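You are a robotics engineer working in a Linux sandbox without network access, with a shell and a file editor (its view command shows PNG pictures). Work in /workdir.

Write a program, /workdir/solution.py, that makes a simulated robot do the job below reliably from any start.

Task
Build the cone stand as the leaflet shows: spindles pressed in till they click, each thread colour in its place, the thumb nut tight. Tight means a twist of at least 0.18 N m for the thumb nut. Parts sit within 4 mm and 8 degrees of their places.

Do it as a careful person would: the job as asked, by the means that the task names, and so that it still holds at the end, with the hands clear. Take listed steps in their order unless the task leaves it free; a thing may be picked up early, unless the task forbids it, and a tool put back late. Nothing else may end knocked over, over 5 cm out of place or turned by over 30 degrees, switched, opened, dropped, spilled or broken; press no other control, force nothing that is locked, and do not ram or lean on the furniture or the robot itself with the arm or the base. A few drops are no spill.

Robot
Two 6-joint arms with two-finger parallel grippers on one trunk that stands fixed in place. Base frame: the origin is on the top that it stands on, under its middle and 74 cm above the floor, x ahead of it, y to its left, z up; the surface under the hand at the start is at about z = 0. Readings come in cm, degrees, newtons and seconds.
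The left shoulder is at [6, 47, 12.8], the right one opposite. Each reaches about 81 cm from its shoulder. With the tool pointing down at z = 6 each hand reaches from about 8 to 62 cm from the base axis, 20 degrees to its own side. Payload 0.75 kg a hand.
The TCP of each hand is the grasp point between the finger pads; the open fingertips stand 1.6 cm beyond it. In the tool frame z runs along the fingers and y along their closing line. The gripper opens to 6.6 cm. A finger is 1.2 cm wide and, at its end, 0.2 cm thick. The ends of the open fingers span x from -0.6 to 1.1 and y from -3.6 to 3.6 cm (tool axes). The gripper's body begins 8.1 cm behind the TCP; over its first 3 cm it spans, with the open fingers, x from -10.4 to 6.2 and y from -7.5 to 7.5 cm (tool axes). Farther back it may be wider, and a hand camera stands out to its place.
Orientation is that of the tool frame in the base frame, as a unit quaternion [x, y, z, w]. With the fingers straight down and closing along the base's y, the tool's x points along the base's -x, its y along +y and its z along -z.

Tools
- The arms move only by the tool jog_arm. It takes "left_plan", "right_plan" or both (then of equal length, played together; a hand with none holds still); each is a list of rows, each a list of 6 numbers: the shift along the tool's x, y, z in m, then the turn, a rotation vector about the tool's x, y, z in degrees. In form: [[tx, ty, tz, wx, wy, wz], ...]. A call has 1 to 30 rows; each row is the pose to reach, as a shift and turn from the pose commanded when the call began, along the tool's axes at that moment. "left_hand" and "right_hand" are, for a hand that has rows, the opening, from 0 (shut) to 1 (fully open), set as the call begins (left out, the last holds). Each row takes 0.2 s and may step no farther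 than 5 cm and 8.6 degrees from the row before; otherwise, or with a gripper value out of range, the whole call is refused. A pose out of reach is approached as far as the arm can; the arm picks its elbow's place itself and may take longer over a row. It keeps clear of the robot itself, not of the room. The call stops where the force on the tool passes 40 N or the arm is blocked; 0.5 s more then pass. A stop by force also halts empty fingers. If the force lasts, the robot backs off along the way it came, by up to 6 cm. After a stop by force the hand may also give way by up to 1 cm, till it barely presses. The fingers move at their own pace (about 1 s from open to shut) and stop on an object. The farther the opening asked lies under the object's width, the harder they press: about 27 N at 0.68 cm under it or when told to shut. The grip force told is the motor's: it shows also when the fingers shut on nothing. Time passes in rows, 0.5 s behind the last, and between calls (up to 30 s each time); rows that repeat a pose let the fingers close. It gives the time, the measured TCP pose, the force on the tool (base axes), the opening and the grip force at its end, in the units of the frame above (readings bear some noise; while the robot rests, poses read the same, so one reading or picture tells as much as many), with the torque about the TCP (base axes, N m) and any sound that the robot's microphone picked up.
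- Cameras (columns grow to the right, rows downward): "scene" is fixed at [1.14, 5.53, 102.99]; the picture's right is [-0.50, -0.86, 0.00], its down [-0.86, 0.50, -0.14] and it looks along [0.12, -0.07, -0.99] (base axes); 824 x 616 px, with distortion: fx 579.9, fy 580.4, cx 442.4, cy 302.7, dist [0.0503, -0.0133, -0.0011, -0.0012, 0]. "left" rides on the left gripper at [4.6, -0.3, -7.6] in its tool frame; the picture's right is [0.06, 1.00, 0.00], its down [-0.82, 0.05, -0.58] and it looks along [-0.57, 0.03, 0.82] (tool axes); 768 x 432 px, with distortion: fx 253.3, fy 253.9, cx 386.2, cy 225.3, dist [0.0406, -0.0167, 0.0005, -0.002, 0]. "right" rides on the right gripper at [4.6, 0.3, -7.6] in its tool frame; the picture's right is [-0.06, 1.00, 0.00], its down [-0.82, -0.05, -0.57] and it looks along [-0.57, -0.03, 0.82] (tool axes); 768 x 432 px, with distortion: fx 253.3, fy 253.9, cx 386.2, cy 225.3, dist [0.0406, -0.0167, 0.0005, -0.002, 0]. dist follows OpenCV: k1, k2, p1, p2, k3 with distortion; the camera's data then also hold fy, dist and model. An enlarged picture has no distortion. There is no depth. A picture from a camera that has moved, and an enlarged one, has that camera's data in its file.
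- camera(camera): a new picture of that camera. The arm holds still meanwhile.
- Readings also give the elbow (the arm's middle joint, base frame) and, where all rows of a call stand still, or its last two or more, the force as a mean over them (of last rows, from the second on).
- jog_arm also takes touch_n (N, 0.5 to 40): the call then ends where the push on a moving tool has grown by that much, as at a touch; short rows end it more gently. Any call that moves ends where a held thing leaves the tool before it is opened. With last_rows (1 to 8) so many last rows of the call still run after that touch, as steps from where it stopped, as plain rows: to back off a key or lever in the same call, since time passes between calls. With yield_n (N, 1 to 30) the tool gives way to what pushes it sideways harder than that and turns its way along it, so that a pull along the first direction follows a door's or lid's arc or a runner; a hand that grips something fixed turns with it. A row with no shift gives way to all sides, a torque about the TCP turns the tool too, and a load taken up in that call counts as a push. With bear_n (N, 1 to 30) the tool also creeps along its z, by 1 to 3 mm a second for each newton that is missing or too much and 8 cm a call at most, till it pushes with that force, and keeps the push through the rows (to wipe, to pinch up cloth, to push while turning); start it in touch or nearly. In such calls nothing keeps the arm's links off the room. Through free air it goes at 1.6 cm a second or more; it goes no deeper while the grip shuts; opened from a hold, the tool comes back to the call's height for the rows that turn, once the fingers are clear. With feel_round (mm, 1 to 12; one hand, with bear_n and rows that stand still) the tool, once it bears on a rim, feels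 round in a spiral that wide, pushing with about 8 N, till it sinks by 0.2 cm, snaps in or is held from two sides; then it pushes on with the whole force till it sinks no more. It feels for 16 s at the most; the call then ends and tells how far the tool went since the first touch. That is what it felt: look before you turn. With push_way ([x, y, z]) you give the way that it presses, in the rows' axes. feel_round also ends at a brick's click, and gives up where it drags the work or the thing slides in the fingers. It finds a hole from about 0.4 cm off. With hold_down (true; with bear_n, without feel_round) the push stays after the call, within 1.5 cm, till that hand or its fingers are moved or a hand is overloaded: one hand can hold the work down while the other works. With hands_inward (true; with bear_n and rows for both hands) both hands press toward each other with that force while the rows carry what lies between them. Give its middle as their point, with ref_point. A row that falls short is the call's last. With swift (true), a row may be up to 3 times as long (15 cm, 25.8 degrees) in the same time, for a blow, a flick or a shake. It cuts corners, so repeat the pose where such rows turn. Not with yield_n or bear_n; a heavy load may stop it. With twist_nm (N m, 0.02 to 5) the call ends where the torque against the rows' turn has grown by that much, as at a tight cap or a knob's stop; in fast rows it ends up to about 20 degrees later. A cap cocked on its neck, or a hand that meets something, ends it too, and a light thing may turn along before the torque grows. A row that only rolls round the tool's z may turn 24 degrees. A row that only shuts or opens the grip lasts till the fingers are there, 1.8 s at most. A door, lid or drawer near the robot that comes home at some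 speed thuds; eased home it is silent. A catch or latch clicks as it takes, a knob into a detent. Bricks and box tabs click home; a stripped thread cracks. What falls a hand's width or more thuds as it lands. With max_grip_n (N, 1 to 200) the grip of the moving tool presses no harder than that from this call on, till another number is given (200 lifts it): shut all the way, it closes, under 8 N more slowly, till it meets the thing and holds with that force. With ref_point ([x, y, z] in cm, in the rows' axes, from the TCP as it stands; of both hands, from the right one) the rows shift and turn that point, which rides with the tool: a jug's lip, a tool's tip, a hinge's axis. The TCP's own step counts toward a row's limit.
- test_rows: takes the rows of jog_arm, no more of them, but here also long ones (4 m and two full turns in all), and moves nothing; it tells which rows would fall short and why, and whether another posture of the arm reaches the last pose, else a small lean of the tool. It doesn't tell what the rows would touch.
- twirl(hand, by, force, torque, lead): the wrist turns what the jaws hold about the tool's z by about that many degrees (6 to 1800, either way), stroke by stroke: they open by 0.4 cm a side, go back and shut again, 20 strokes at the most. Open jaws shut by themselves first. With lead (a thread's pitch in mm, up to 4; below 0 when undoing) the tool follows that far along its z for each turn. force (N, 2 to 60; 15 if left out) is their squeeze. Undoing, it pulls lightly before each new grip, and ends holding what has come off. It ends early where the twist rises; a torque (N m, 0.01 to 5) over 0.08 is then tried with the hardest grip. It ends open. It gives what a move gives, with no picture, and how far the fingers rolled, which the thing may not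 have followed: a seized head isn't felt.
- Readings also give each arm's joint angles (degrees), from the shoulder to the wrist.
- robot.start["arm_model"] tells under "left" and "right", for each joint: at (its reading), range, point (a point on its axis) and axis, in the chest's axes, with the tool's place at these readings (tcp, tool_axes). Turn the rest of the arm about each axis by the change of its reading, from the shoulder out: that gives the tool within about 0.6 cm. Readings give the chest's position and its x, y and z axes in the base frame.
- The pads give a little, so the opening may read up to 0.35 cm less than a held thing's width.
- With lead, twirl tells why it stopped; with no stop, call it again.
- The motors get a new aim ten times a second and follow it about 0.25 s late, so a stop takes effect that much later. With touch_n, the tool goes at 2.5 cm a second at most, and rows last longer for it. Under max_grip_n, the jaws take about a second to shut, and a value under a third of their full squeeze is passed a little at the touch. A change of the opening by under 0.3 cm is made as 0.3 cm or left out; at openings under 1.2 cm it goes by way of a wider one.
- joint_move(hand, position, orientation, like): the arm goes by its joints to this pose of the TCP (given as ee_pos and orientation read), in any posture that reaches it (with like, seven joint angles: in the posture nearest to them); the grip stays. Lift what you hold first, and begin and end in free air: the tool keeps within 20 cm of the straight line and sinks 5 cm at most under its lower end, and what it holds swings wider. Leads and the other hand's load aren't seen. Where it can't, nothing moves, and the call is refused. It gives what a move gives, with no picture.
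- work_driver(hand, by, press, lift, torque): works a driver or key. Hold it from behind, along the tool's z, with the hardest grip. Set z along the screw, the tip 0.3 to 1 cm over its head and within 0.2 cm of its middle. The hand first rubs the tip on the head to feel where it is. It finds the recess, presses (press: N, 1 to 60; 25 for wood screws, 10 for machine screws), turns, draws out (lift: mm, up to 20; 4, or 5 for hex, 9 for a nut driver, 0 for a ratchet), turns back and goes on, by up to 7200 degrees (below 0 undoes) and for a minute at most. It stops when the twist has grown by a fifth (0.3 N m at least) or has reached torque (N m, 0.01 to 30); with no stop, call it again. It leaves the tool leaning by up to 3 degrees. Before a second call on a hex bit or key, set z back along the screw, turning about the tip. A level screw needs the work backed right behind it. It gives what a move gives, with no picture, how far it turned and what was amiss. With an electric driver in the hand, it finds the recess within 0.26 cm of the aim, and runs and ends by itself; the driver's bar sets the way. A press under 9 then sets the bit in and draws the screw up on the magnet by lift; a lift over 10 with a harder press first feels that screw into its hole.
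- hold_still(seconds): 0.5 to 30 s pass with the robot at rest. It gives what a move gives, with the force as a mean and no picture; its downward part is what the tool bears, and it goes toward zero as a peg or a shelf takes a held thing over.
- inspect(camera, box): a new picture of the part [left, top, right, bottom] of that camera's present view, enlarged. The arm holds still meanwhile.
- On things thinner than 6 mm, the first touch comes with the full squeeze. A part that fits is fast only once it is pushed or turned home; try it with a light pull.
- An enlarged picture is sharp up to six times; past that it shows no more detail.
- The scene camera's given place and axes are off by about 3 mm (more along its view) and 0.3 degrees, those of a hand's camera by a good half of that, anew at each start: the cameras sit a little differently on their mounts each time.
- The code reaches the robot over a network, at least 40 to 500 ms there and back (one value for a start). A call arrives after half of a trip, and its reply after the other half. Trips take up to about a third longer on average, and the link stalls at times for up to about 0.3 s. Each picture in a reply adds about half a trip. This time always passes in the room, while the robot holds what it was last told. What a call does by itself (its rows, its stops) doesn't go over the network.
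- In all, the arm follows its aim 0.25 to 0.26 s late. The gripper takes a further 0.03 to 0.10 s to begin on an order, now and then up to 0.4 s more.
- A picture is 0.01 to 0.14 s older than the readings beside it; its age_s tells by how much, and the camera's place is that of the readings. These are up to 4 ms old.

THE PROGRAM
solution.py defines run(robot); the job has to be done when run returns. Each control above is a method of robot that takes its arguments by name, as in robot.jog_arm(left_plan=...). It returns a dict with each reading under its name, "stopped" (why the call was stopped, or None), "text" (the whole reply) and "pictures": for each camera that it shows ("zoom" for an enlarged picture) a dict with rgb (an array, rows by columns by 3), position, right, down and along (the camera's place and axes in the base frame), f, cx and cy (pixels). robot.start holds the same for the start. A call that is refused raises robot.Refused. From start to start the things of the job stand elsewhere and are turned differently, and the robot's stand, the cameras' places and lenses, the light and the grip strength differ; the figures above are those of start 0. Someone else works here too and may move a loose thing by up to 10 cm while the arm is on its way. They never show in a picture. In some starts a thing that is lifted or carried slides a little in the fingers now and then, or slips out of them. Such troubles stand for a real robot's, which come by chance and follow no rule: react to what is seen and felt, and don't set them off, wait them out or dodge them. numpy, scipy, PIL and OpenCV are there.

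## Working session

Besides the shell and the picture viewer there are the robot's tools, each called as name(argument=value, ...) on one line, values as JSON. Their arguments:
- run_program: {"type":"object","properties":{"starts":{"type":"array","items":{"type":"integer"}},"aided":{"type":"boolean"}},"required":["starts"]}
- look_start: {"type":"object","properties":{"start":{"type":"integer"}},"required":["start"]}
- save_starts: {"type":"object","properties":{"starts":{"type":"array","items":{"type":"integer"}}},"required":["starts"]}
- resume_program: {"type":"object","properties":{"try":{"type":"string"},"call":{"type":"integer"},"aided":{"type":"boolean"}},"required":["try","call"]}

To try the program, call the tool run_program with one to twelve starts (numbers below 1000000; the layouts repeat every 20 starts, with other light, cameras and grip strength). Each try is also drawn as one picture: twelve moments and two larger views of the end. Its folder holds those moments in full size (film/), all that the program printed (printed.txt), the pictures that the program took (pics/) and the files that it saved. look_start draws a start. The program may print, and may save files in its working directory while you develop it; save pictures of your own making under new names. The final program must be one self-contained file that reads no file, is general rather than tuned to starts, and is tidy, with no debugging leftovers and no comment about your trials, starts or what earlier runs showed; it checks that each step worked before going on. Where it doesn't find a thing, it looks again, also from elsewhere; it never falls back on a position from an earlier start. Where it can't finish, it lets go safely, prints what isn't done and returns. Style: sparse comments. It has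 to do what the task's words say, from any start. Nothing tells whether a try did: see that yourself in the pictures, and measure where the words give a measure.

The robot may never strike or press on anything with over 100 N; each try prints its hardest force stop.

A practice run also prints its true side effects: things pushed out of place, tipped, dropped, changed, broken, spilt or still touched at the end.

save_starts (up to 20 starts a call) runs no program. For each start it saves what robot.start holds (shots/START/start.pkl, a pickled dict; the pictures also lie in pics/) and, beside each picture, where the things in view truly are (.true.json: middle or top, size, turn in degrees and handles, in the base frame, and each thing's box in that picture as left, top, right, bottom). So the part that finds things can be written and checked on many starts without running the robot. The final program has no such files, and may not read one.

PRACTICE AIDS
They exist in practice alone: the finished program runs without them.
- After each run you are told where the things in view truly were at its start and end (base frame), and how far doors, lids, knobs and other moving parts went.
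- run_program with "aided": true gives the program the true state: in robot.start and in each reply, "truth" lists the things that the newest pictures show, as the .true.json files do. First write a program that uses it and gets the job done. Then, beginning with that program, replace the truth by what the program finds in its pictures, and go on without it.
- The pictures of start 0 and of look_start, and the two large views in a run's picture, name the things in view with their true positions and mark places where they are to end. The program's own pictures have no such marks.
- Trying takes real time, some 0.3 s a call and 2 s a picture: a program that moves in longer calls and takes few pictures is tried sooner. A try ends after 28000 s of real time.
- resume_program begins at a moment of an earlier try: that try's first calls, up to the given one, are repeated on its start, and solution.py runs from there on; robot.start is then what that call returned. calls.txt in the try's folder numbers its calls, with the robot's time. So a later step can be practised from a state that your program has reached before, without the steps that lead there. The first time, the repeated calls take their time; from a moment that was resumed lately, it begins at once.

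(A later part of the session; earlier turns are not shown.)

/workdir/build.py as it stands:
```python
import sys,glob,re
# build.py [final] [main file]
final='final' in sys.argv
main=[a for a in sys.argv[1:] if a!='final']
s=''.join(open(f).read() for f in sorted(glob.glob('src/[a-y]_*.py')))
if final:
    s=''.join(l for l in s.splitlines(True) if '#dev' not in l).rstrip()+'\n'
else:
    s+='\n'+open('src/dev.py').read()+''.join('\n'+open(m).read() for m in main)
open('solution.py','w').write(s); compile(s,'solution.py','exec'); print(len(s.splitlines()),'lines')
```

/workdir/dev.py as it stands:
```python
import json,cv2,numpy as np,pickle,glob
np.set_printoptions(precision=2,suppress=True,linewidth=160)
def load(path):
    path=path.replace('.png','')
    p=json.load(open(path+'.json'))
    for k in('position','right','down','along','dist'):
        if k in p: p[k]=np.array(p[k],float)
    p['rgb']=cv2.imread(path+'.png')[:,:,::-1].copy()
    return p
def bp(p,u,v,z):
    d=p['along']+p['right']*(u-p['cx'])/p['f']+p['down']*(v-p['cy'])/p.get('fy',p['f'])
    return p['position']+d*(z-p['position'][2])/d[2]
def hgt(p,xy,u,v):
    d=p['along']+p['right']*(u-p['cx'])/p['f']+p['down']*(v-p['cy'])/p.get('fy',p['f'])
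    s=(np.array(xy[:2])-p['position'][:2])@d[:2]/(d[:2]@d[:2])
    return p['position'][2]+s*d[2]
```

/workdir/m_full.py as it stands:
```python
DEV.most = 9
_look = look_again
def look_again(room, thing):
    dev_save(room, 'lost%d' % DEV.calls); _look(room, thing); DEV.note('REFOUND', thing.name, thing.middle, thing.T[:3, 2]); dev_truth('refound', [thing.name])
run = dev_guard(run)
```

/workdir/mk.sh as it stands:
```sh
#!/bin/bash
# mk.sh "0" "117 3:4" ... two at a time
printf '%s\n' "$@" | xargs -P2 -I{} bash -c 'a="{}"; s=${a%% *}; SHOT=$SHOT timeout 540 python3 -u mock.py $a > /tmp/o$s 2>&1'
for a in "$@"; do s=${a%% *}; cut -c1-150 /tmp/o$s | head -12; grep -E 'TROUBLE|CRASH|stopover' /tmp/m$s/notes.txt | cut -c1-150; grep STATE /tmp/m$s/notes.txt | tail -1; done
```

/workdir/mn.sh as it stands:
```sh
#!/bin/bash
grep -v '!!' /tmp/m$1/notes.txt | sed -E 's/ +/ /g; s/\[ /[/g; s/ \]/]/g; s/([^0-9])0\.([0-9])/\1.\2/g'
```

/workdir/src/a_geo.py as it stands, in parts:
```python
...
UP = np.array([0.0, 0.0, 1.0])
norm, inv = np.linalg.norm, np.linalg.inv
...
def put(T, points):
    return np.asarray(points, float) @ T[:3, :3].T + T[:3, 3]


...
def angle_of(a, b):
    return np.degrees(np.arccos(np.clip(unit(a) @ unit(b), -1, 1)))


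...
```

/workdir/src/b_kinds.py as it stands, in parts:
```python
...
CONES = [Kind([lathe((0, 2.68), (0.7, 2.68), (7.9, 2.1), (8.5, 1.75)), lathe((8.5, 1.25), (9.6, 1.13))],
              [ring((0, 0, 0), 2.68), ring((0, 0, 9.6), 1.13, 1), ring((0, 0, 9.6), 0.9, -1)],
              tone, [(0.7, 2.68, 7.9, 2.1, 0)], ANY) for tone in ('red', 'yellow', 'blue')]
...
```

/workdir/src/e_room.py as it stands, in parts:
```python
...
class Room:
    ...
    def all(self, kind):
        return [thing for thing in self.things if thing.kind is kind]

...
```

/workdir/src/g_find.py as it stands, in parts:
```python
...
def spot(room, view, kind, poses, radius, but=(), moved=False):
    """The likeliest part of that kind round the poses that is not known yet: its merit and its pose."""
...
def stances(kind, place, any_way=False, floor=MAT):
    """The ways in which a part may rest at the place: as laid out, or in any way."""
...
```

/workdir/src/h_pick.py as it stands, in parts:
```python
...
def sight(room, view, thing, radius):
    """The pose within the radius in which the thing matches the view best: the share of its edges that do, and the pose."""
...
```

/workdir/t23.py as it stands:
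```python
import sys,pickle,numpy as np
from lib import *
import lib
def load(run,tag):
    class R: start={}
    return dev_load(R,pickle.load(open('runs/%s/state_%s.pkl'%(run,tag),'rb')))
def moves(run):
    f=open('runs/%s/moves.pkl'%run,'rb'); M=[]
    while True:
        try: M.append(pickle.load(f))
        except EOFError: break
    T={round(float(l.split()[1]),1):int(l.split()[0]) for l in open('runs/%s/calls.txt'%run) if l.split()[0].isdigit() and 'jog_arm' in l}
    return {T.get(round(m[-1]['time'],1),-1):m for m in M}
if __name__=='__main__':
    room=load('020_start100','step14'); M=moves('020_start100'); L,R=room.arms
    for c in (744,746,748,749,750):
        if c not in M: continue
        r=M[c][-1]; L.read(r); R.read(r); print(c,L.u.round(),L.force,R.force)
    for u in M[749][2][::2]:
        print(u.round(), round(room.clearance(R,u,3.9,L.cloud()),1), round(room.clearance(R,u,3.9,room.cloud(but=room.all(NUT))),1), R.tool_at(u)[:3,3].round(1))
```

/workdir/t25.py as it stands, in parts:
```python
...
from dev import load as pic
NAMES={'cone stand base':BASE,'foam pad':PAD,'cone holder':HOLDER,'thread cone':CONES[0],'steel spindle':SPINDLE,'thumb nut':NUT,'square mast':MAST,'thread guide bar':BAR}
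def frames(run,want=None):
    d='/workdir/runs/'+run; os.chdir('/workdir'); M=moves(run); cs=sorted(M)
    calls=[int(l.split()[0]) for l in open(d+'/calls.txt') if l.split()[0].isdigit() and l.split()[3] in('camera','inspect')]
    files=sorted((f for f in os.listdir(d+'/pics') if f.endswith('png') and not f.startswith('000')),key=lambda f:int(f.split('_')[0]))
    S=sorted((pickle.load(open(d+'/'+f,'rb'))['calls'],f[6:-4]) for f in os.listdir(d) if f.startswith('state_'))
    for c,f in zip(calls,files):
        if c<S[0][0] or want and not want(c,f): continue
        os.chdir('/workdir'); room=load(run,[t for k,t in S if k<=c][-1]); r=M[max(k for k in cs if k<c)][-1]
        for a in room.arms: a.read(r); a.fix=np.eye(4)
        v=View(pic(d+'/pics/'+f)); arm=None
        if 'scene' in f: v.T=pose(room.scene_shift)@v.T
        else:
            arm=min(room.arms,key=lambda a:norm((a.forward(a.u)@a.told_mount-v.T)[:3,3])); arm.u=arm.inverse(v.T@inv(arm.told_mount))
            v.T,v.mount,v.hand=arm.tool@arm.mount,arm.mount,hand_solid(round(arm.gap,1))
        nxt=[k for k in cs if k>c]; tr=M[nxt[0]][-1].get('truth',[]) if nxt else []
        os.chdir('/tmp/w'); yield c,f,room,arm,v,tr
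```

View /tmp/a.png

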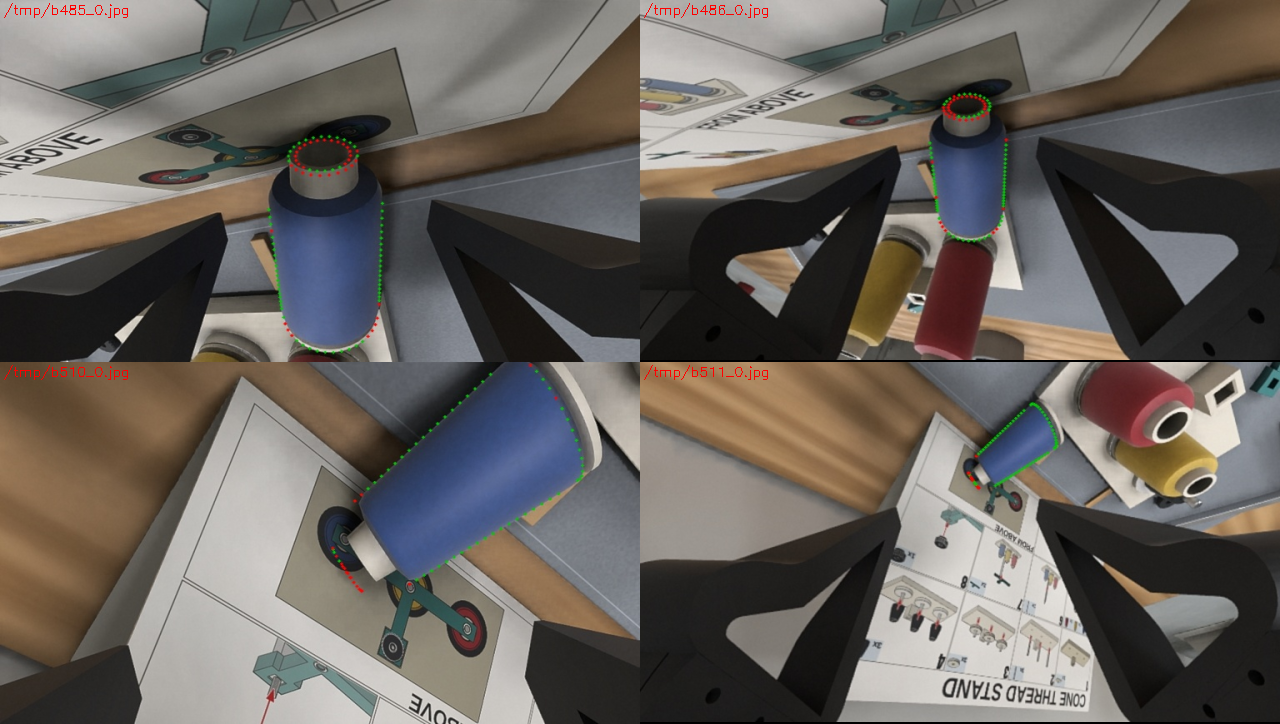

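```bash
cd /workdir; cat > t58.py <<'EOF'
# lying round parts in the hand views
from t25 import *
for run in sys.argv[1:]:
    os.chdir('/workdir'); M=moves(run); cs=sorted(M); o=[]
    def lying(tr): return [t for t in tr or [] if t['name'] in('thread cone','cone holder','steel spindle') and 85<t['tilt']<105 and t['centre'][2]<4]
    def want(c,f): return 'zoom' in f and lying(M[max(k for k in cs if k<c)][-1].get('truth'))
    for c,f,room,arm,v,tr in frames(run,want):
        for t in lying(M[max(k for k in cs if k<c)][-1].get('truth')):
            if norm(v.T[:3,3]-t['centre'])>21: continue
            kinds=CONES if t['name']=='thread cone' else [NAMES[t['name']]]; best=(0,None,None)
            for K in kinds:
                th=min((x for x in room.all(K)),key=lambda x:norm(x.middle-t['centre']))
                m,T=spot(room,v,K,stances(K,t['centre'],True)[1:],1.5,[th])
                if m>best[0]: best=m,T,th
            if best[0]<.5: continue
            th=best[2]; th.T=best[1]; th.carrier=None; sh,T=sight(room,v,th,2.5)
            o.append('%d %s %.2f tilt %.0f/%d d%.1f'%(c,t['name'][-4:],sh,angle_of(T[:3,2],UP),t['tilt'],norm(put(T,th.kind.solid.middle)-t['centre'])))
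    print(run[-3:],'; '.join(o[:6]),flush=True)
EOF
(timeout 400 python3 t58.py 024_start232 022_start109 022_start111 022_start117 024_start237 > /tmp/o1 2>&1 &  ./mk.sh "103 2:8 8:5" > /tmp/o2 2>&1; wait); cat /tmp/o1 /tmp/o2; ./mn.sh 103 | tail -32 | cut -c1-150 | grep -v -E 'gauge|stroke'
```

```text
232 442 cone 0.93 tilt 96/95 d0.6; 444 cone 0.98 tilt 96/95 d0.6; 466 cone 0.90 tilt 94/95 d0.2; 468 cone 0.85 tilt 94/95 d0.3
109 315 cone 0.79 tilt 90/97 d1.1
111 
117 51 ndle 0.89 tilt 90/90 d0.3
237 633 cone 0.74 tilt 94/95 d0.5; 635 cone 0.79 tilt 94/95 d0.5
DROP steel spindle [21.53 26.62  1.1 ] [0.02 1.   0.  ] False
DROP cone holder [ 33.73 -33.1    2.15] [-0.97 -0.18 -0.16] False
The cone stand is built.
103 calls 673 sim 1267 cpu 117
TROUBLE Lost('the spindle is not where it was') call 75
TROUBLE Lost('the cone holder is not where it was') call 237
stopover guide bar [ -9.  -27.    1.2] -90.14
STATE step14 call 565 time 934.8
 nut .24 0
 trim [0. -0. -0.] [-.03 .03 -.03]
 trim [0. 0. -0.] [-0. -0. -0.]
 trim [0. 0. 0.] [0. -0. -0.]
 trim [0. 0. 0.] [0. -0. -0.]
 nut .13 0
 trim [-0. .01 -0.] [-0. -.01 -.01]
 trim [0. 0. -0.] [-0. -0. -0.]
 trim [0. 0. 0.] [0. -0. -0.]
 trim [0. 0. 0.] [0. -0. -0.]
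watch 7.16 [165. 62.]
 nut .03 1
 trim [.01 -.02 .02] [.06 .06 .07]
 trim [-0. 0. -0.] [-0. 0. 0.]
 trim [-0. 0. -0.] [-0. 0. 0.]
```

```bash
cd /workdir; ./mn.sh 103 | grep -E 'stud|SEATED. (mast|guide)|lined guide' | cut -c1-140; cp -r src old/src_025; python3 build.py m_full.py
```

```text
SEATED? mast .87 [-0. -0. -0.] [.17 .06 -.11]
lined guide bar [1. .94 .98] [.06 -.21 .08] [-1.24 .27 -.15] release 0.
 stud -.16 contrast .48 error .02 call 522
SEATED? guide bar 1. [0. 0. -0.] [-.04 .23 -.12]
2261 lines
```

run_program(starts=[242,245,246,249,251,253,255,256,220,224,232,234], aided=true)

```text
start 242: the program ran to its end; ended at 1269 s after 710 calls; force stops 0; side effects: none; picture: runs/025_start242/film.png
truly, at the start (base frame, cm): cone stand base middle [24.8, -2.2, 3.3], turned -89.0 degrees; foam pad middle [40.1, 26.5, 0.9], turned 56.0 degrees; cone holder middle [10.5, -32.3, 2.9], turned 33.0 degrees; thread cone middle [23.1, -20.8, 5.4], turned -89.0 degrees; foam pad middle [22.6, 16.2, 1.1], turned -89.0 degrees; cone holder middle [5.2, -24.6, 2.6], turned -87.0 degrees; thread cone middle [33.1, -23.6, 5.4], turned -89.0 degrees; foam pad middle [30.2, 28.5, 1.1], turned 83.0 degrees; cone holder middle [10.5, -16.2, 2.9], turned -50.0 degrees; thread cone middle [27.8, -33.7, 5.4], turned -79.0 degrees; square mast middle [36.3, -1.6, 2.0], turned 38.0 degrees; thread guide bar middle [10.8, -2.4, 1.2], turned 91.0 degrees; steel spindle middle [13.0, 25.1, 5.4], turned 91.0 degrees; steel spindle middle [13.0, 20.3, 5.4], turned 91.0 degrees; steel spindle middle [13.1, 15.5, 5.4], turned 91.0 degrees; thumb nut middle [36.3, 14.2, 1.4], turned 86.0 degrees
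truly, at the end (base frame, cm): cone stand base middle [25.2, -2.6, 3.3], turned -92.0 degrees; foam pad middle [23.1, -10.2, 3.1], turned -4.0 degrees; thread cone middle [23.7, 5.4, 8.4], turned -75.0 degrees; foam pad middle [23.4, -2.6, 3.1], turned -78.0 degrees; thread cone middle [23.4, -2.5, 8.4], turned -62.0 degrees; foam pad middle [23.7, 5.3, 3.1], turned 65.0 degrees; thread cone middle [23.0, -10.4, 8.4], turned -52.0 degrees; square mast middle [29.6, -2.9, 14.2], turned -92.0 degrees; thread guide bar middle [26.4, -2.8, 23.7], turned -94.0 degrees; thumb nut middle [29.4, -3.0, 25.1], turned 9.0 degrees; blue toddler t-shirt middle [28.9, -50.6, 3.2], its own corners (two of the hem, then the upper outer ends) [[36.8, -50.2, 0.1], [29.6, -51.0, 0.1], [24.0, -40.8, 0.1], [34.4, -58.3, 0.1]], the middle of its top edge [20.5, -48.3, 0.5], 20% lying open; spindle block middle [12.9, 20.3, 1.9], turned -90.0 degrees; cone stand leaflet middle [52.3, -10.6, 13.3], turned -88.0 degrees
The cone stand is built.

start 245: the program ran to its end; ended at 1232 s after 701 calls; force stops 0; side effects: none; picture: runs/025_start245/film.png
truly, at the start (base frame, cm): cone stand base middle [25.6, 0.3, 3.3], turned -90.0 degrees; foam pad middle [23.5, 27.8, 1.1], turned -90.0 degrees; cone holder middle [9.5, -19.3, 2.9], turned -122.0 degrees; thread cone middle [23.7, -18.2, 5.4], turned -90.0 degrees; foam pad middle [22.2, 18.8, 1.1], turned 18.0 degrees; cone holder middle [11.9, -26.8, 2.9], turned 8.0 degrees; thread cone middle [34.6, -18.6, 5.4], turned -117.0 degrees; foam pad middle [32.5, 23.9, 1.1], turned -139.0 degrees; cone holder middle [14.7, -33.7, 2.5], turned 41.0 degrees; thread cone middle [38.4, -30.3, 5.4], turned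 51.0 degrees; square mast middle [37.1, 0.8, 2.0], turned 30.0 degrees; thread guide bar middle [11.6, 0.3, 1.2], turned 90.0 degrees; steel spindle middle [14.0, 27.8, 5.4], turned 90.0 degrees; steel spindle middle [14.1, 23.0, 5.4], turned 90.0 degrees; steel spindle middle [14.1, 18.2, 5.4], turned 90.0 degrees; thumb nut middle [35.8, 15.5, 1.4], turned 150.0 degrees
truly, at the end (base frame, cm): cone stand base middle [25.6, 0.5, 3.3], turned -90.0 degrees; foam pad middle [23.8, -7.3, 3.1], turned -117.0 degrees; thread cone middle [23.9, 8.3, 8.4], turned -105.0 degrees; foam pad middle [23.7, 8.2, 3.1], turned 33.0 degrees; thread cone middle [23.7, 0.4, 8.4], turned -83.0 degrees; foam pad middle [23.8, 0.4, 3.1], turned 132.0 degrees; thread cone middle [23.9, -7.3, 8.4], turned 96.0 degrees; square mast middle [30.0, 0.7, 14.2], turned -90.0 degrees; thread guide bar middle [26.8, 0.8, 23.7], turned -90.0 degrees; thumb nut middle [29.8, 0.8, 25.1], turned 150.0 degrees; blue toddler t-shirt middle [28.9, -50.6, 3.2], its own corners (two of the hem, then the upper outer ends) [[36.8, -50.2, 0.1], [29.6, -51.0, 0.1], [24.0, -40.8, 0.1], [34.4, -58.3, 0.1]], the middle of its top edge [20.5, -48.3, 0.5], 20% lying open; spindle block middle [13.7, 23.2, 1.9], turned -90.0 degrees
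The cone stand is built.

start 246: the program ran to its end; ended at 1787 s after 799 calls; force stops 0; side effects: none; picture: runs/025_start246/film.png
truly, at the start (base frame, cm): cone stand base middle [26.2, -2.2, 3.3], turned -90.0 degrees; foam pad middle [28.6, 30.8, 1.0], turned 89.0 degrees; cone holder middle [13.8, -14.6, 2.9], turned 170.0 degrees; thread cone middle [25.2, -22.0, 5.4], turned 88.0 degrees; foam pad middle [31.8, 18.2, 1.1], turned 163.0 degrees; cone holder middle [3.6, -14.0, 2.3], turned -137.0 degrees; thread cone middle [37.4, -19.4, 5.4], turned -112.0 degrees; foam pad middle [40.8, 23.8, 1.1], turned -54.0 degrees; cone holder middle [8.2, -28.1, 2.9], turned -164.0 degrees; thread cone middle [24.4, -31.9, 5.4], turned -123.0 degrees; square mast middle [37.7, -1.7, 2.0], turned 38.0 degrees; thread guide bar middle [12.2, -2.2, 1.2], turned 90.0 degrees; steel spindle middle [14.7, 25.3, 5.4], turned 90.0 degrees; steel spindle middle [14.7, 20.5, 5.4], turned 90.0 degrees; steel spindle middle [14.7, 15.7, 5.4], turned 90.0 degrees; thumb nut middle [38.8, 14.5, 1.4], turned -64.0 degrees
truly, at the end (base frame, cm): cone stand base middle [26.0, -2.2, 3.3], turned -90.0 degrees; foam pad middle [24.2, -9.9, 3.1], turned -14.0 degrees; thread cone middle [24.4, 5.6, 8.4], turned 103.0 degrees; foam pad middle [24.2, -2.1, 3.1], turned 163.0 degrees; thread cone middle [24.2, -2.1, 8.4], turned -83.0 degrees; foam pad middle [24.2, 5.7, 3.1], turned -100.0 degrees; thread cone middle [24.0, -9.9, 8.4], turned -107.0 degrees; square mast middle [30.4, -2.2, 14.2], turned -90.0 degrees; thread guide bar middle [27.3, -2.2, 23.6], turned -91.0 degrees; thumb nut middle [30.2, -2.2, 25.1], turned -143.0 degrees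; blue toddler t-shirt middle [28.9, -50.6, 3.2], its own corners (two of the hem, then the upper outer ends) [[36.8, -50.2, 0.1], [29.6, -51.0, 0.1], [24.0, -40.8, 0.1], [34.4, -58.3, 0.1]], the middle of its top edge [20.5, -48.3, 0.5], 20% lying open; spindle block middle [14.6, 20.6, 1.9], turned -90.0 degrees
The cone stand is built.

start 249: the program ran to its end; ended at 1336 s after 754 calls; force stops 0; side effects: none; picture: runs/025_start249/film.png
truly, at the start (base frame, cm): cone stand base middle [26.2, -2.2, 3.3], turned -90.0 degrees; foam pad middle [23.3, 30.5, 1.0], turned -75.0 degrees; cone holder middle [13.7, -35.2, 2.7], turned 38.0 degrees; thread cone middle [24.9, -21.9, 5.4], turned -76.0 degrees; foam pad middle [26.7, 20.3, 1.1], turned -59.0 degrees; cone holder middle [8.5, -16.4, 2.9], turned 78.0 degrees; thread cone middle [36.1, -24.5, 5.4], turned -177.0 degrees; foam pad middle [41.4, 25.4, 1.0], turned -103.0 degrees; cone holder middle [10.9, -26.5, 2.9], turned 177.0 degrees; thread cone middle [38.0, -32.2, 5.4], turned 158.0 degrees; square mast middle [37.7, -1.8, 2.0], turned 28.0 degrees; thread guide bar middle [12.2, -2.2, 1.2], turned 90.0 degrees; steel spindle middle [14.7, 25.3, 5.4], turned 90.0 degrees; steel spindle middle [14.7, 20.5, 5.4], turned 90.0 degrees; steel spindle middle [14.7, 15.7, 5.4], turned 90.0 degrees; thumb nut middle [38.6, 17.3, 1.4], turned 5.0 degrees
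truly, at the end (base frame, cm): cone stand base middle [26.1, -2.2, 3.3], turned -90.0 degrees; foam pad middle [24.3, 5.6, 3.1], turned -60.0 degrees; thread cone middle [24.1, 5.6, 8.4], turned -77.0 degrees; foam pad middle [24.3, -2.2, 3.1], turned -89.0 degrees; thread cone middle [24.2, -2.2, 8.4], turned -146.0 degrees; foam pad middle [24.3, -10.0, 3.1], turned -179.0 degrees; thread cone middle [24.2, -10.2, 8.4], turned -172.0 degrees; square mast middle [30.5, -2.3, 14.2], turned -90.0 degrees; thread guide bar middle [27.3, -2.4, 23.7], turned -91.0 degrees; thumb nut middle [30.3, -2.4, 25.1], turned -6.0 degrees; blue toddler t-shirt middle [28.9, -50.6, 3.2], its own corners (two of the hem, then the upper outer ends) [[36.8, -50.2, 0.1], [29.6, -51.0, 0.1], [24.0, -40.8, 0.1], [34.4, -58.3, 0.1]], the middle of its top edge [20.5, -48.3, 0.5], 20% lying open; spindle block middle [14.5, 20.4, 1.9], turned -91.0 degrees
The cone stand is built.

start 251: the program ran to its end; ended at 1303 s after 749 calls; force stops 0; side effects: none; picture: runs/025_start251/film.png
truly, at the start (base frame, cm): cone stand base middle [25.9, -0.7, 3.3], turned -89.0 degrees; foam pad middle [21.8, 26.9, 1.1], turned -167.0 degrees; cone holder middle [11.7, -29.0, 2.9], turned -171.0 degrees; thread cone middle [29.7, -19.2, 5.4], turned 81.0 degrees; foam pad middle [22.8, 16.3, 1.1], turned 164.0 degrees; cone holder middle [5.7, -19.7, 2.5], turned -55.0 degrees; thread cone middle [38.4, -16.3, 5.4], turned 3.0 degrees; foam pad middle [36.9, 30.2, 1.1], turned -119.0 degrees; cone holder middle [18.8, -33.9, 2.6], turned -54.0 degrees; thread cone middle [27.9, -29.8, 5.4], turned -143.0 degrees; square mast middle [37.4, 0.0, 2.0], turned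 32.0 degrees; thread guide bar middle [11.9, -0.9, 1.2], turned 91.0 degrees; steel spindle middle [14.0, 26.7, 5.4], turned 91.0 degrees; steel spindle middle [14.1, 21.9, 5.4], turned 91.0 degrees; steel spindle middle [14.2, 17.1, 5.4], turned 91.0 degrees; thumb nut middle [35.3, 14.9, 1.4], turned -14.0 degrees
truly, at the end (base frame, cm): cone stand base middle [25.9, -0.7, 3.3], turned -90.0 degrees; foam pad middle [24.2, -8.5, 3.1], turned 132.0 degrees; thread cone middle [24.1, 7.3, 8.4], turned 109.0 degrees; foam pad middle [24.1, 7.1, 3.1], turned 179.0 degrees; thread cone middle [24.0, -0.7, 8.4], turned 18.0 degrees; foam pad middle [24.1, -0.7, 3.1], turned -134.0 degrees; thread cone middle [24.0, -8.7, 8.4], turned -115.0 degrees; square mast middle [30.3, -0.7, 14.2], turned -90.0 degrees; thread guide bar middle [27.2, -0.6, 23.6], turned -91.0 degrees; thumb nut middle [30.1, -0.7, 25.1], turned -47.0 degrees; blue toddler t-shirt middle [28.9, -50.6, 3.2], its own corners (two of the hem, then the upper outer ends) [[36.8, -50.2, 0.1], [29.6, -51.0, 0.1], [24.0, -40.8, 0.1], [34.4, -58.3, 0.1]], the middle of its top edge [20.5, -48.3, 0.5], 20% lying open; spindle block middle [13.8, 22.0, 1.9], turned -89.0 degrees
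The cone stand is built.

start 253: the program ran to its end; ended at 1406 s after 741 calls; force stops 0; side effects: none; picture: runs/025_start253/film.png
truly, at the start (base frame, cm): cone stand base middle [26.2, -2.2, 3.3], turned -90.0 degrees; foam pad middle [24.1, 30.6, 1.0], turned 7.0 degrees; cone holder middle [1.8, -14.9, 2.3], turned -2.0 degrees; thread cone middle [24.2, -20.7, 5.4], turned -90.0 degrees; foam pad middle [24.2, 16.3, 1.1], turned -90.0 degrees; cone holder middle [14.2, -20.1, 2.9], turned 92.0 degrees; thread cone middle [32.3, -23.8, 5.4], turned -107.0 degrees; foam pad middle [38.1, 30.2, 1.0], turned 100.0 degrees; cone holder middle [5.9, -26.4, 2.6], turned 162.0 degrees; thread cone middle [28.7, -33.2, 5.4], turned -171.0 degrees; square mast middle [37.7, -1.7, 2.0], turned 39.0 degrees; thread guide bar middle [12.2, -2.2, 1.2], turned 90.0 degrees; steel spindle middle [14.7, 25.3, 5.4], turned 90.0 degrees; steel spindle middle [14.7, 20.5, 5.4], turned 90.0 degrees; steel spindle middle [14.7, 15.7, 5.4], turned 90.0 degrees; thumb nut middle [31.7, 19.4, 1.4], turned 24.0 degrees
truly, at the end (base frame, cm): cone stand base middle [26.1, -2.2, 3.3], turned -90.0 degrees; foam pad middle [24.3, 5.7, 3.1], turned 7.0 degrees; thread cone middle [24.2, 5.6, 8.4], turned -88.0 degrees; foam pad middle [24.3, -2.1, 3.1], turned -121.0 degrees; thread cone middle [24.4, -2.3, 8.4], turned -93.0 degrees; foam pad middle [24.4, -10.0, 3.1], turned 10.0 degrees; thread cone middle [24.4, -10.1, 8.4], turned -141.0 degrees; square mast middle [30.5, -2.2, 14.2], turned -90.0 degrees; thread guide bar middle [27.4, -2.1, 23.6], turned -92.0 degrees; thumb nut middle [30.3, -2.2, 25.1], turned -80.0 degrees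; blue toddler t-shirt middle [28.9, -50.6, 3.2], its own corners (two of the hem, then the upper outer ends) [[36.8, -50.2, 0.1], [29.6, -51.0, 0.1], [24.0, -40.8, 0.1], [34.4, -58.3, 0.1]], the middle of its top edge [20.5, -48.3, 0.5], 20% lying open; spindle block middle [14.6, 20.7, 1.9], turned -90.0 degrees
The cone stand is built.

start 255: the program ran to its end; ended at 1310 s after 715 calls; force stops 0; side effects: none; picture: runs/025_start255/film.png
truly, at the start (base frame, cm): cone stand base middle [26.2, 2.8, 3.3], turned -90.0 degrees; foam pad middle [24.2, 33.0, 1.1], turned -17.0 degrees; cone holder middle [18.7, -26.4, 2.9], turned 92.0 degrees; thread cone middle [26.6, -16.7, 5.4], turned -52.0 degrees; foam pad middle [28.3, 20.4, 1.1], turned -19.0 degrees; cone holder middle [15.5, -12.4, 2.9], turned -156.0 degrees; thread cone middle [36.4, -19.6, 5.4], turned -89.0 degrees; foam pad middle [36.4, 33.2, 1.1], turned 103.0 degrees; cone holder middle [6.7, -15.3, 2.7], turned 180.0 degrees; thread cone middle [28.4, -28.5, 5.4], turned -80.0 degrees; square mast middle [37.7, 3.3, 2.0], turned 32.0 degrees; thread guide bar middle [12.2, 2.8, 1.2], turned 90.0 degrees; steel spindle middle [14.7, 30.3, 5.4], turned 90.0 degrees; steel spindle middle [14.7, 25.5, 5.4], turned 90.0 degrees; steel spindle middle [14.7, 20.7, 5.4], turned 90.0 degrees; thumb nut middle [36.4, 24.3, 1.4], turned -154.0 degrees
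truly, at the end (base frame, cm): cone stand base middle [26.1, 2.9, 3.3], turned -90.0 degrees; foam pad middle [24.3, 10.7, 3.1], turned -17.0 degrees; thread cone middle [24.2, 10.8, 8.4], turned -77.0 degrees; foam pad middle [24.2, -4.8, 3.1], turned -36.0 degrees; thread cone middle [24.4, 3.1, 8.4], turned -59.0 degrees; foam pad middle [24.3, 3.0, 3.1], turned 45.0 degrees; thread cone middle [24.2, -4.9, 8.4], turned -50.0 degrees; square mast middle [30.5, 2.9, 14.2], turned -90.0 degrees; thread guide bar middle [27.3, 3.0, 23.6], turned -92.0 degrees; thumb nut middle [30.3, 2.9, 25.1], turned 149.0 degrees; blue toddler t-shirt middle [28.9, -45.6, 3.2], its own corners (two of the hem, then the upper outer ends) [[36.8, -45.2, 0.1], [29.6, -46.0, 0.1], [24.0, -35.8, 0.1], [34.4, -53.3, 0.1]], the middle of its top edge [20.5, -43.3, 0.5], 20% lying open; spindle block middle [14.6, 25.6, 1.9], turned -90.0 degrees
The cone stand is built.

start 256: the program ran to its end; ended at 1446 s after 748 calls; force stops 0; side effects: none; picture: runs/025_start256/film.png
truly, at the start (base frame, cm): cone stand base middle [26.2, -2.2, 3.3], turned -90.0 degrees; foam pad middle [22.5, 27.2, 1.1], turned 103.0 degrees; cone holder middle [9.3, -18.7, 2.9], turned 111.0 degrees; thread cone middle [18.3, -22.5, 5.4], turned 84.0 degrees; foam pad middle [26.2, 16.2, 1.1], turned 167.0 degrees; cone holder middle [9.3, -25.6, 2.9], turned 96.0 degrees; thread cone middle [37.2, -19.0, 5.4], turned -81.0 degrees; foam pad middle [39.4, 31.8, 0.9], turned -48.0 degrees; cone holder middle [18.0, -35.1, 2.7], turned -145.0 degrees; thread cone middle [32.3, -33.8, 5.4], turned -12.0 degrees; square mast middle [37.7, -1.7, 2.0], turned 39.0 degrees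; thread guide bar middle [12.2, -2.2, 1.2], turned 90.0 degrees; steel spindle middle [14.7, 25.3, 5.4], turned 90.0 degrees; steel spindle middle [14.7, 20.5, 5.4], turned 90.0 degrees; steel spindle middle [14.7, 15.7, 5.4], turned 90.0 degrees; thumb nut middle [32.1, 12.6, 1.4], turned -95.0 degrees
truly, at the end (base frame, cm): cone stand base middle [26.1, -2.2, 3.3], turned -90.0 degrees; foam pad middle [24.3, 5.7, 3.1], turned 90.0 degrees; thread cone middle [24.4, 5.9, 8.4], turned 41.0 degrees; foam pad middle [24.3, -2.1, 3.1], turned 125.0 degrees; thread cone middle [24.5, -2.1, 8.4], turned -66.0 degrees; foam pad middle [24.3, -9.9, 3.1], turned -135.0 degrees; thread cone middle [24.3, -9.9, 8.4], turned 21.0 degrees; square mast middle [30.5, -2.2, 14.2], turned -90.0 degrees; thread guide bar middle [27.4, -2.1, 23.6], turned -91.0 degrees; thumb nut middle [30.3, -2.2, 25.1], turned -99.0 degrees; blue toddler t-shirt middle [28.9, -50.6, 3.2], its own corners (two of the hem, then the upper outer ends) [[36.8, -50.2, 0.1], [29.6, -51.0, 0.1], [24.0, -40.8, 0.1], [34.4, -58.3, 0.1]], the middle of its top edge [20.5, -48.3, 0.5], 20% lying open; spindle block middle [14.6, 20.6, 1.9], turned -90.0 degrees
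The cone stand is built.

start 220: the program ran to its end; ended at 1340 s after 683 calls; force stops 0; side effects: none; picture: runs/025_start220/film.png
truly, at the start (base frame, cm): cone stand base middle [25.7, -1.6, 3.3], turned -91.0 degrees; foam pad middle [23.4, 30.6, 1.1], turned -54.0 degrees; cone holder middle [9.1, -15.5, 2.9], turned 113.0 degrees; thread cone middle [23.2, -20.0, 5.4], turned -91.0 degrees; foam pad middle [24.1, 17.0, 1.1], turned -91.0 degrees; cone holder middle [11.7, -23.9, 2.9], turned -71.0 degrees; thread cone middle [31.4, -19.6, 5.4], turned -63.0 degrees; foam pad middle [32.9, 29.2, 1.1], turned -104.0 degrees; cone holder middle [18.4, -35.9, 2.3], turned 7.0 degrees; thread cone middle [27.8, -28.1, 5.4], turned 156.0 degrees; square mast middle [37.2, -1.4, 2.0], turned 42.0 degrees; thread guide bar middle [11.7, -1.3, 1.2], turned 89.0 degrees; steel spindle middle [14.8, 26.2, 5.4], turned 89.0 degrees; steel spindle middle [14.7, 21.4, 5.4], turned 89.0 degrees; steel spindle middle [14.6, 16.6, 5.4], turned 89.0 degrees; thumb nut middle [36.9, 18.7, 1.4], turned 127.0 degrees
truly, at the end (base frame, cm): cone stand base middle [25.6, -1.6, 3.3], turned -91.0 degrees; foam pad middle [23.7, -9.4, 3.1], turned -167.0 degrees; thread cone middle [24.0, 6.3, 8.4], turned -105.0 degrees; foam pad middle [23.8, -1.5, 3.1], turned -124.0 degrees; cone holder middle [23.8, -1.5, 5.9], turned -161.0 degrees; thread cone middle [23.9, -1.5, 8.4], turned -37.0 degrees; foam pad middle [23.9, 6.3, 3.1], turned -150.0 degrees; thread cone middle [23.6, -9.4, 8.4], turned 171.0 degrees; square mast middle [30.0, -1.7, 14.2], turned -91.0 degrees; thread guide bar middle [26.8, -1.6, 23.6], turned -92.0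 degrees; thumb nut middle [29.8, -1.7, 25.1], turned 101.0 degrees; blue toddler t-shirt middle [28.9, -50.6, 3.2], its own corners (two of the hem, then the upper outer ends) [[36.8, -50.2, 0.1], [29.6, -51.0, 0.1], [24.0, -40.8, 0.1], [34.4, -58.3, 0.1]], the middle of its top edge [20.5, -48.3, 0.5], 20% lying open; spindle block middle [14.6, 21.4, 1.9], turned -92.0 degrees
The cone stand is built.

start 224: the program ran to its end; ended at 1252 s after 730 calls; force stops 0; side effects: none; picture: runs/025_start224/film.png
truly, at the start (base frame, cm): cone stand base middle [35.2, 2.1, 3.3], turned -91.0 degrees; foam pad middle [32.3, 30.7, 1.1], turned 76.0 degrees; cone holder middle [15.1, -16.9, 2.6], turned 128.0 degrees; thread cone middle [32.6, -15.4, 5.4], turned -101.0 degrees; foam pad middle [34.9, 20.0, 1.1], turned -70.0 degrees; cone holder middle [23.4, -10.8, 2.9], turned -103.0 degrees; thread cone middle [42.9, -19.5, 5.4], turned -91.0 degrees; foam pad middle [45.5, 29.3, 1.1], turned 145.0 degrees; cone holder middle [24.3, -27.2, 2.9], turned 57.0 degrees; thread cone middle [45.5, -26.8, 5.4], turned 98.0 degrees; square mast middle [46.7, 2.4, 2.0], turned 31.0 degrees; thread guide bar middle [21.2, 2.3, 1.2], turned 89.0 degrees; steel spindle middle [24.0, 29.8, 5.4], turned 89.0 degrees; steel spindle middle [23.9, 25.0, 5.4], turned 89.0 degrees; steel spindle middle [23.9, 20.2, 5.4], turned 89.0 degrees; thumb nut middle [45.2, 21.4, 1.4], turned -26.0 degrees
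truly, at the end (base frame, cm): cone stand base middle [35.2, 2.2, 3.3], turned -91.0 degrees; foam pad middle [33.2, -5.6, 3.1], turned 41.0 degrees; thread cone middle [33.4, 10.0, 8.4], turned -81.0 degrees; foam pad middle [33.3, 2.2, 3.1], turned -72.0 degrees; thread cone middle [33.2, 2.1, 8.4], turned -79.0 degrees; foam pad middle [33.4, 10.0, 3.1], turned 131.0 degrees; thread cone middle [33.2, -5.6, 8.4], turned 126.0 degrees; square mast middle [39.6, 2.1, 14.2], turned -91.0 degrees; thread guide bar middle [36.4, 2.2, 23.6], turned -92.0 degrees; thumb nut middle [39.4, 2.1, 25.1], turned -120.0 degrees; blue toddler t-shirt middle [38.9, -45.6, 3.2], its own corners (two of the hem, then the upper outer ends) [[46.8, -45.2, 0.1], [39.6, -46.0, 0.1], [34.0, -35.8, 0.1], [44.4, -53.3, 0.1]], the middle of its top edge [30.5, -43.3, 0.5], 20% lying open; spindle block middle [23.9, 25.1, 1.9], turned -90.0 degrees
The cone stand is built.

start 232: the program ran to its end; ended at 1767 s after 1097 calls; force stops 0; side effects: none; picture: runs/025_start232/film.png
truly, at the start (base frame, cm): cone stand base middle [34.5, -0.5, 3.3], turned -89.0 degrees; foam pad middle [35.7, 30.7, 1.1], turned -164.0 degrees; cone holder middle [16.9, -25.5, 2.9], turned -99.0 degrees; thread cone middle [33.0, -19.1, 5.4], turned -89.0 degrees; foam pad middle [35.0, 20.3, 1.1], turned 150.0 degrees; cone holder middle [24.4, -27.4, 2.9], turned -4.0 degrees; thread cone middle [46.6, -21.2, 5.4], turned -7.0 degrees; foam pad middle [50.8, 26.6, 0.8], turned -63.0 degrees; cone holder middle [17.5, -35.9, 2.3], turned 111.0 degrees; thread cone middle [40.4, -31.6, 5.4], turned 65.0 degrees; square mast middle [46.0, 0.2, 2.0], turned 32.0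 degrees; thread guide bar middle [20.5, -0.9, 1.2], turned 91.0 degrees; steel spindle middle [22.3, 26.7, 5.4], turned 91.0 degrees; steel spindle middle [22.5, 21.9, 5.4], turned 91.0 degrees; steel spindle middle [22.6, 17.1, 5.4], turned 91.0 degrees; thumb nut middle [47.2, 17.4, 1.4], turned -150.0 degrees
truly, at the end (base frame, cm): cone stand base middle [34.5, -0.5, 3.3], turned -89.0 degrees; foam pad middle [32.6, -0.5, 3.1], turned 166.0 degrees; thread cone middle [32.6, 7.3, 8.4], turned -89.0 degrees; foam pad middle [32.5, 7.3, 3.1], turned 150.0 degrees; thread cone middle [32.7, -0.7, 8.4], turned 25.0 degrees; foam pad middle [32.8, -8.3, 3.1], turned -123.0 degrees; thread cone middle [32.9, -8.2, 8.4], turned 90.0 degrees; square mast middle [38.9, -0.5, 14.2], turned -89.0 degrees; thread guide bar middle [35.7, -0.5, 23.6], turned -90.0 degrees; thumb nut middle [38.7, -0.5, 25.1], turned 132.0 degrees; blue toddler t-shirt middle [38.9, -50.6, 3.2], its own corners (two of the hem, then the upper outer ends) [[46.8, -50.1, 0.1], [39.6, -51.0, 0.1], [34.0, -40.8, 0.1], [44.4, -58.3, 0.1]], the middle of its top edge [30.5, -48.3, 0.5], 20% lying open; spindle block middle [22.5, 22.0, 1.9], turned -89.0 degrees
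The cone stand is built.

start 234: the program ran to its end; ended at 1482 s after 806 calls; force stops 0; side effects: none; picture: runs/025_start234/film.png
truly, at the start (base frame, cm): cone stand base middle [30.4, 3.8, 3.3], turned -88.0 degrees; foam pad middle [31.6, 30.2, 1.1], turned -72.0 degrees; cone holder middle [13.5, -17.5, 2.9], turned 120.0 degrees; thread cone middle [29.0, -14.8, 5.4], turned -88.0 degrees; foam pad middle [27.7, 22.2, 1.1], turned -88.0 degrees; cone holder middle [19.3, -16.4, 2.9], turned -177.0 degrees; thread cone middle [42.1, -14.1, 5.4], turned 121.0 degrees; foam pad middle [40.4, 36.8, 1.0], turned 20.0 degrees; cone holder middle [15.9, -30.2, 2.6], turned 30.0 degrees; thread cone middle [38.7, -29.4, 5.2], turned -169.0 degrees; square mast middle [41.9, 4.6, 2.0], turned 43.0 degrees; thread guide bar middle [16.4, 3.3, 1.2], turned 92.0 degrees; steel spindle middle [17.9, 30.9, 5.4], turned 92.0 degrees; steel spindle middle [18.1, 26.1, 5.4], turned 92.0 degrees; steel spindle middle [18.3, 21.3, 5.4], turned 92.0 degrees; thumb nut middle [36.3, 19.5, 1.4], turned -143.0 degrees
truly, at the end (base frame, cm): cone stand base middle [30.7, 4.2, 3.3], turned -86.0 degrees; foam pad middle [28.3, 11.9, 3.1], turned -70.0 degrees; thread cone middle [28.5, 11.9, 8.4], turned -114.0 degrees; foam pad middle [28.9, 4.1, 3.1], turned -70.0 degrees; thread cone middle [29.1, 4.1, 8.4], turned 136.0 degrees; foam pad middle [29.5, -3.7, 3.1], turned -47.0 degrees; thread cone middle [29.6, -3.7, 8.4], turned -58.0 degrees; square mast middle [35.1, 4.5, 14.2], turned -86.0 degrees; thread guide bar middle [31.9, 4.3, 23.6], turned -87.0 degrees; thumb nut middle [34.9, 4.5, 25.1], turned -171.0 degrees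; blue toddler t-shirt middle [33.9, -45.6, 3.2], its own corners (two of the hem, then the upper outer ends) [[41.8, -45.1, 0.1], [34.6, -46.0, 0.1], [29.0, -35.8, 0.1], [39.4, -53.3, 0.1]], the middle of its top edge [25.5, -43.3, 0.5], 20% lying open; spindle block middle [18.1, 26.1, 1.9], turned -88.0 degrees
The cone stand is built.
```

```bash
cd /workdir; grep -c TROUBLE runs/025_start*/notes.txt; grep TROUBLE runs/025_start*/notes.txt | cut -c1-220
```

```text
runs/025_start220/notes.txt:1
runs/025_start224/notes.txt:1
runs/025_start232/notes.txt:4
runs/025_start234/notes.txt:2
runs/025_start242/notes.txt:1
runs/025_start245/notes.txt:0
runs/025_start246/notes.txt:2
runs/025_start249/notes.txt:2
runs/025_start251/notes.txt:1
runs/025_start253/notes.txt:0
runs/025_start255/notes.txt:1
runs/025_start256/notes.txt:1
runs/025_start220/notes.txt:TROUBLE Lost('the mast is not where it was') call 428
runs/025_start224/notes.txt:TROUBLE Lost('the red cone is not where it was') call 398
runs/025_start232/notes.txt:TROUBLE Lost('the blue cone is not where it was') call 457
runs/025_start232/notes.txt:TROUBLE Lost('the blue cone is not where it was') call 490
runs/025_start232/notes.txt:TROUBLE Trouble('the guide bar does not go onto the tenon') call 715
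runs/025_start232/notes.txt:TROUBLE Trouble('the thumb nut does not get tight') call 1058
runs/025_start234/notes.txt:TROUBLE Trouble('the fingers missed the cone holder') call 370
runs/025_start234/notes.txt:TROUBLE Lost('the blue cone is not where it was') call 492
runs/025_start242/notes.txt:TROUBLE Trouble('the fingers slid off the thumb nut') call 676
runs/025_start246/notes.txt:TROUBLE Lost('the blue cone is not where it was') call 491
runs/025_start246/notes.txt:TROUBLE Trouble('the fingers slid off the thumb nut') call 762
runs/025_start249/notes.txt:TROUBLE Trouble('the fingers missed the cone holder') call 345
runs/025_start249/notes.txt:TROUBLE Trouble('the fingers missed the cone holder') call 358
runs/025_start251/notes.txt:TROUBLE Trouble('the fingers slid off the thumb nut') call 707
runs/025_start255/notes.txt:TROUBLE Lost('the cone holder is not where it was') call 266
runs/025_start256/notes.txt:TROUBLE Trouble('the fingers missed the cone holder') call 306
```

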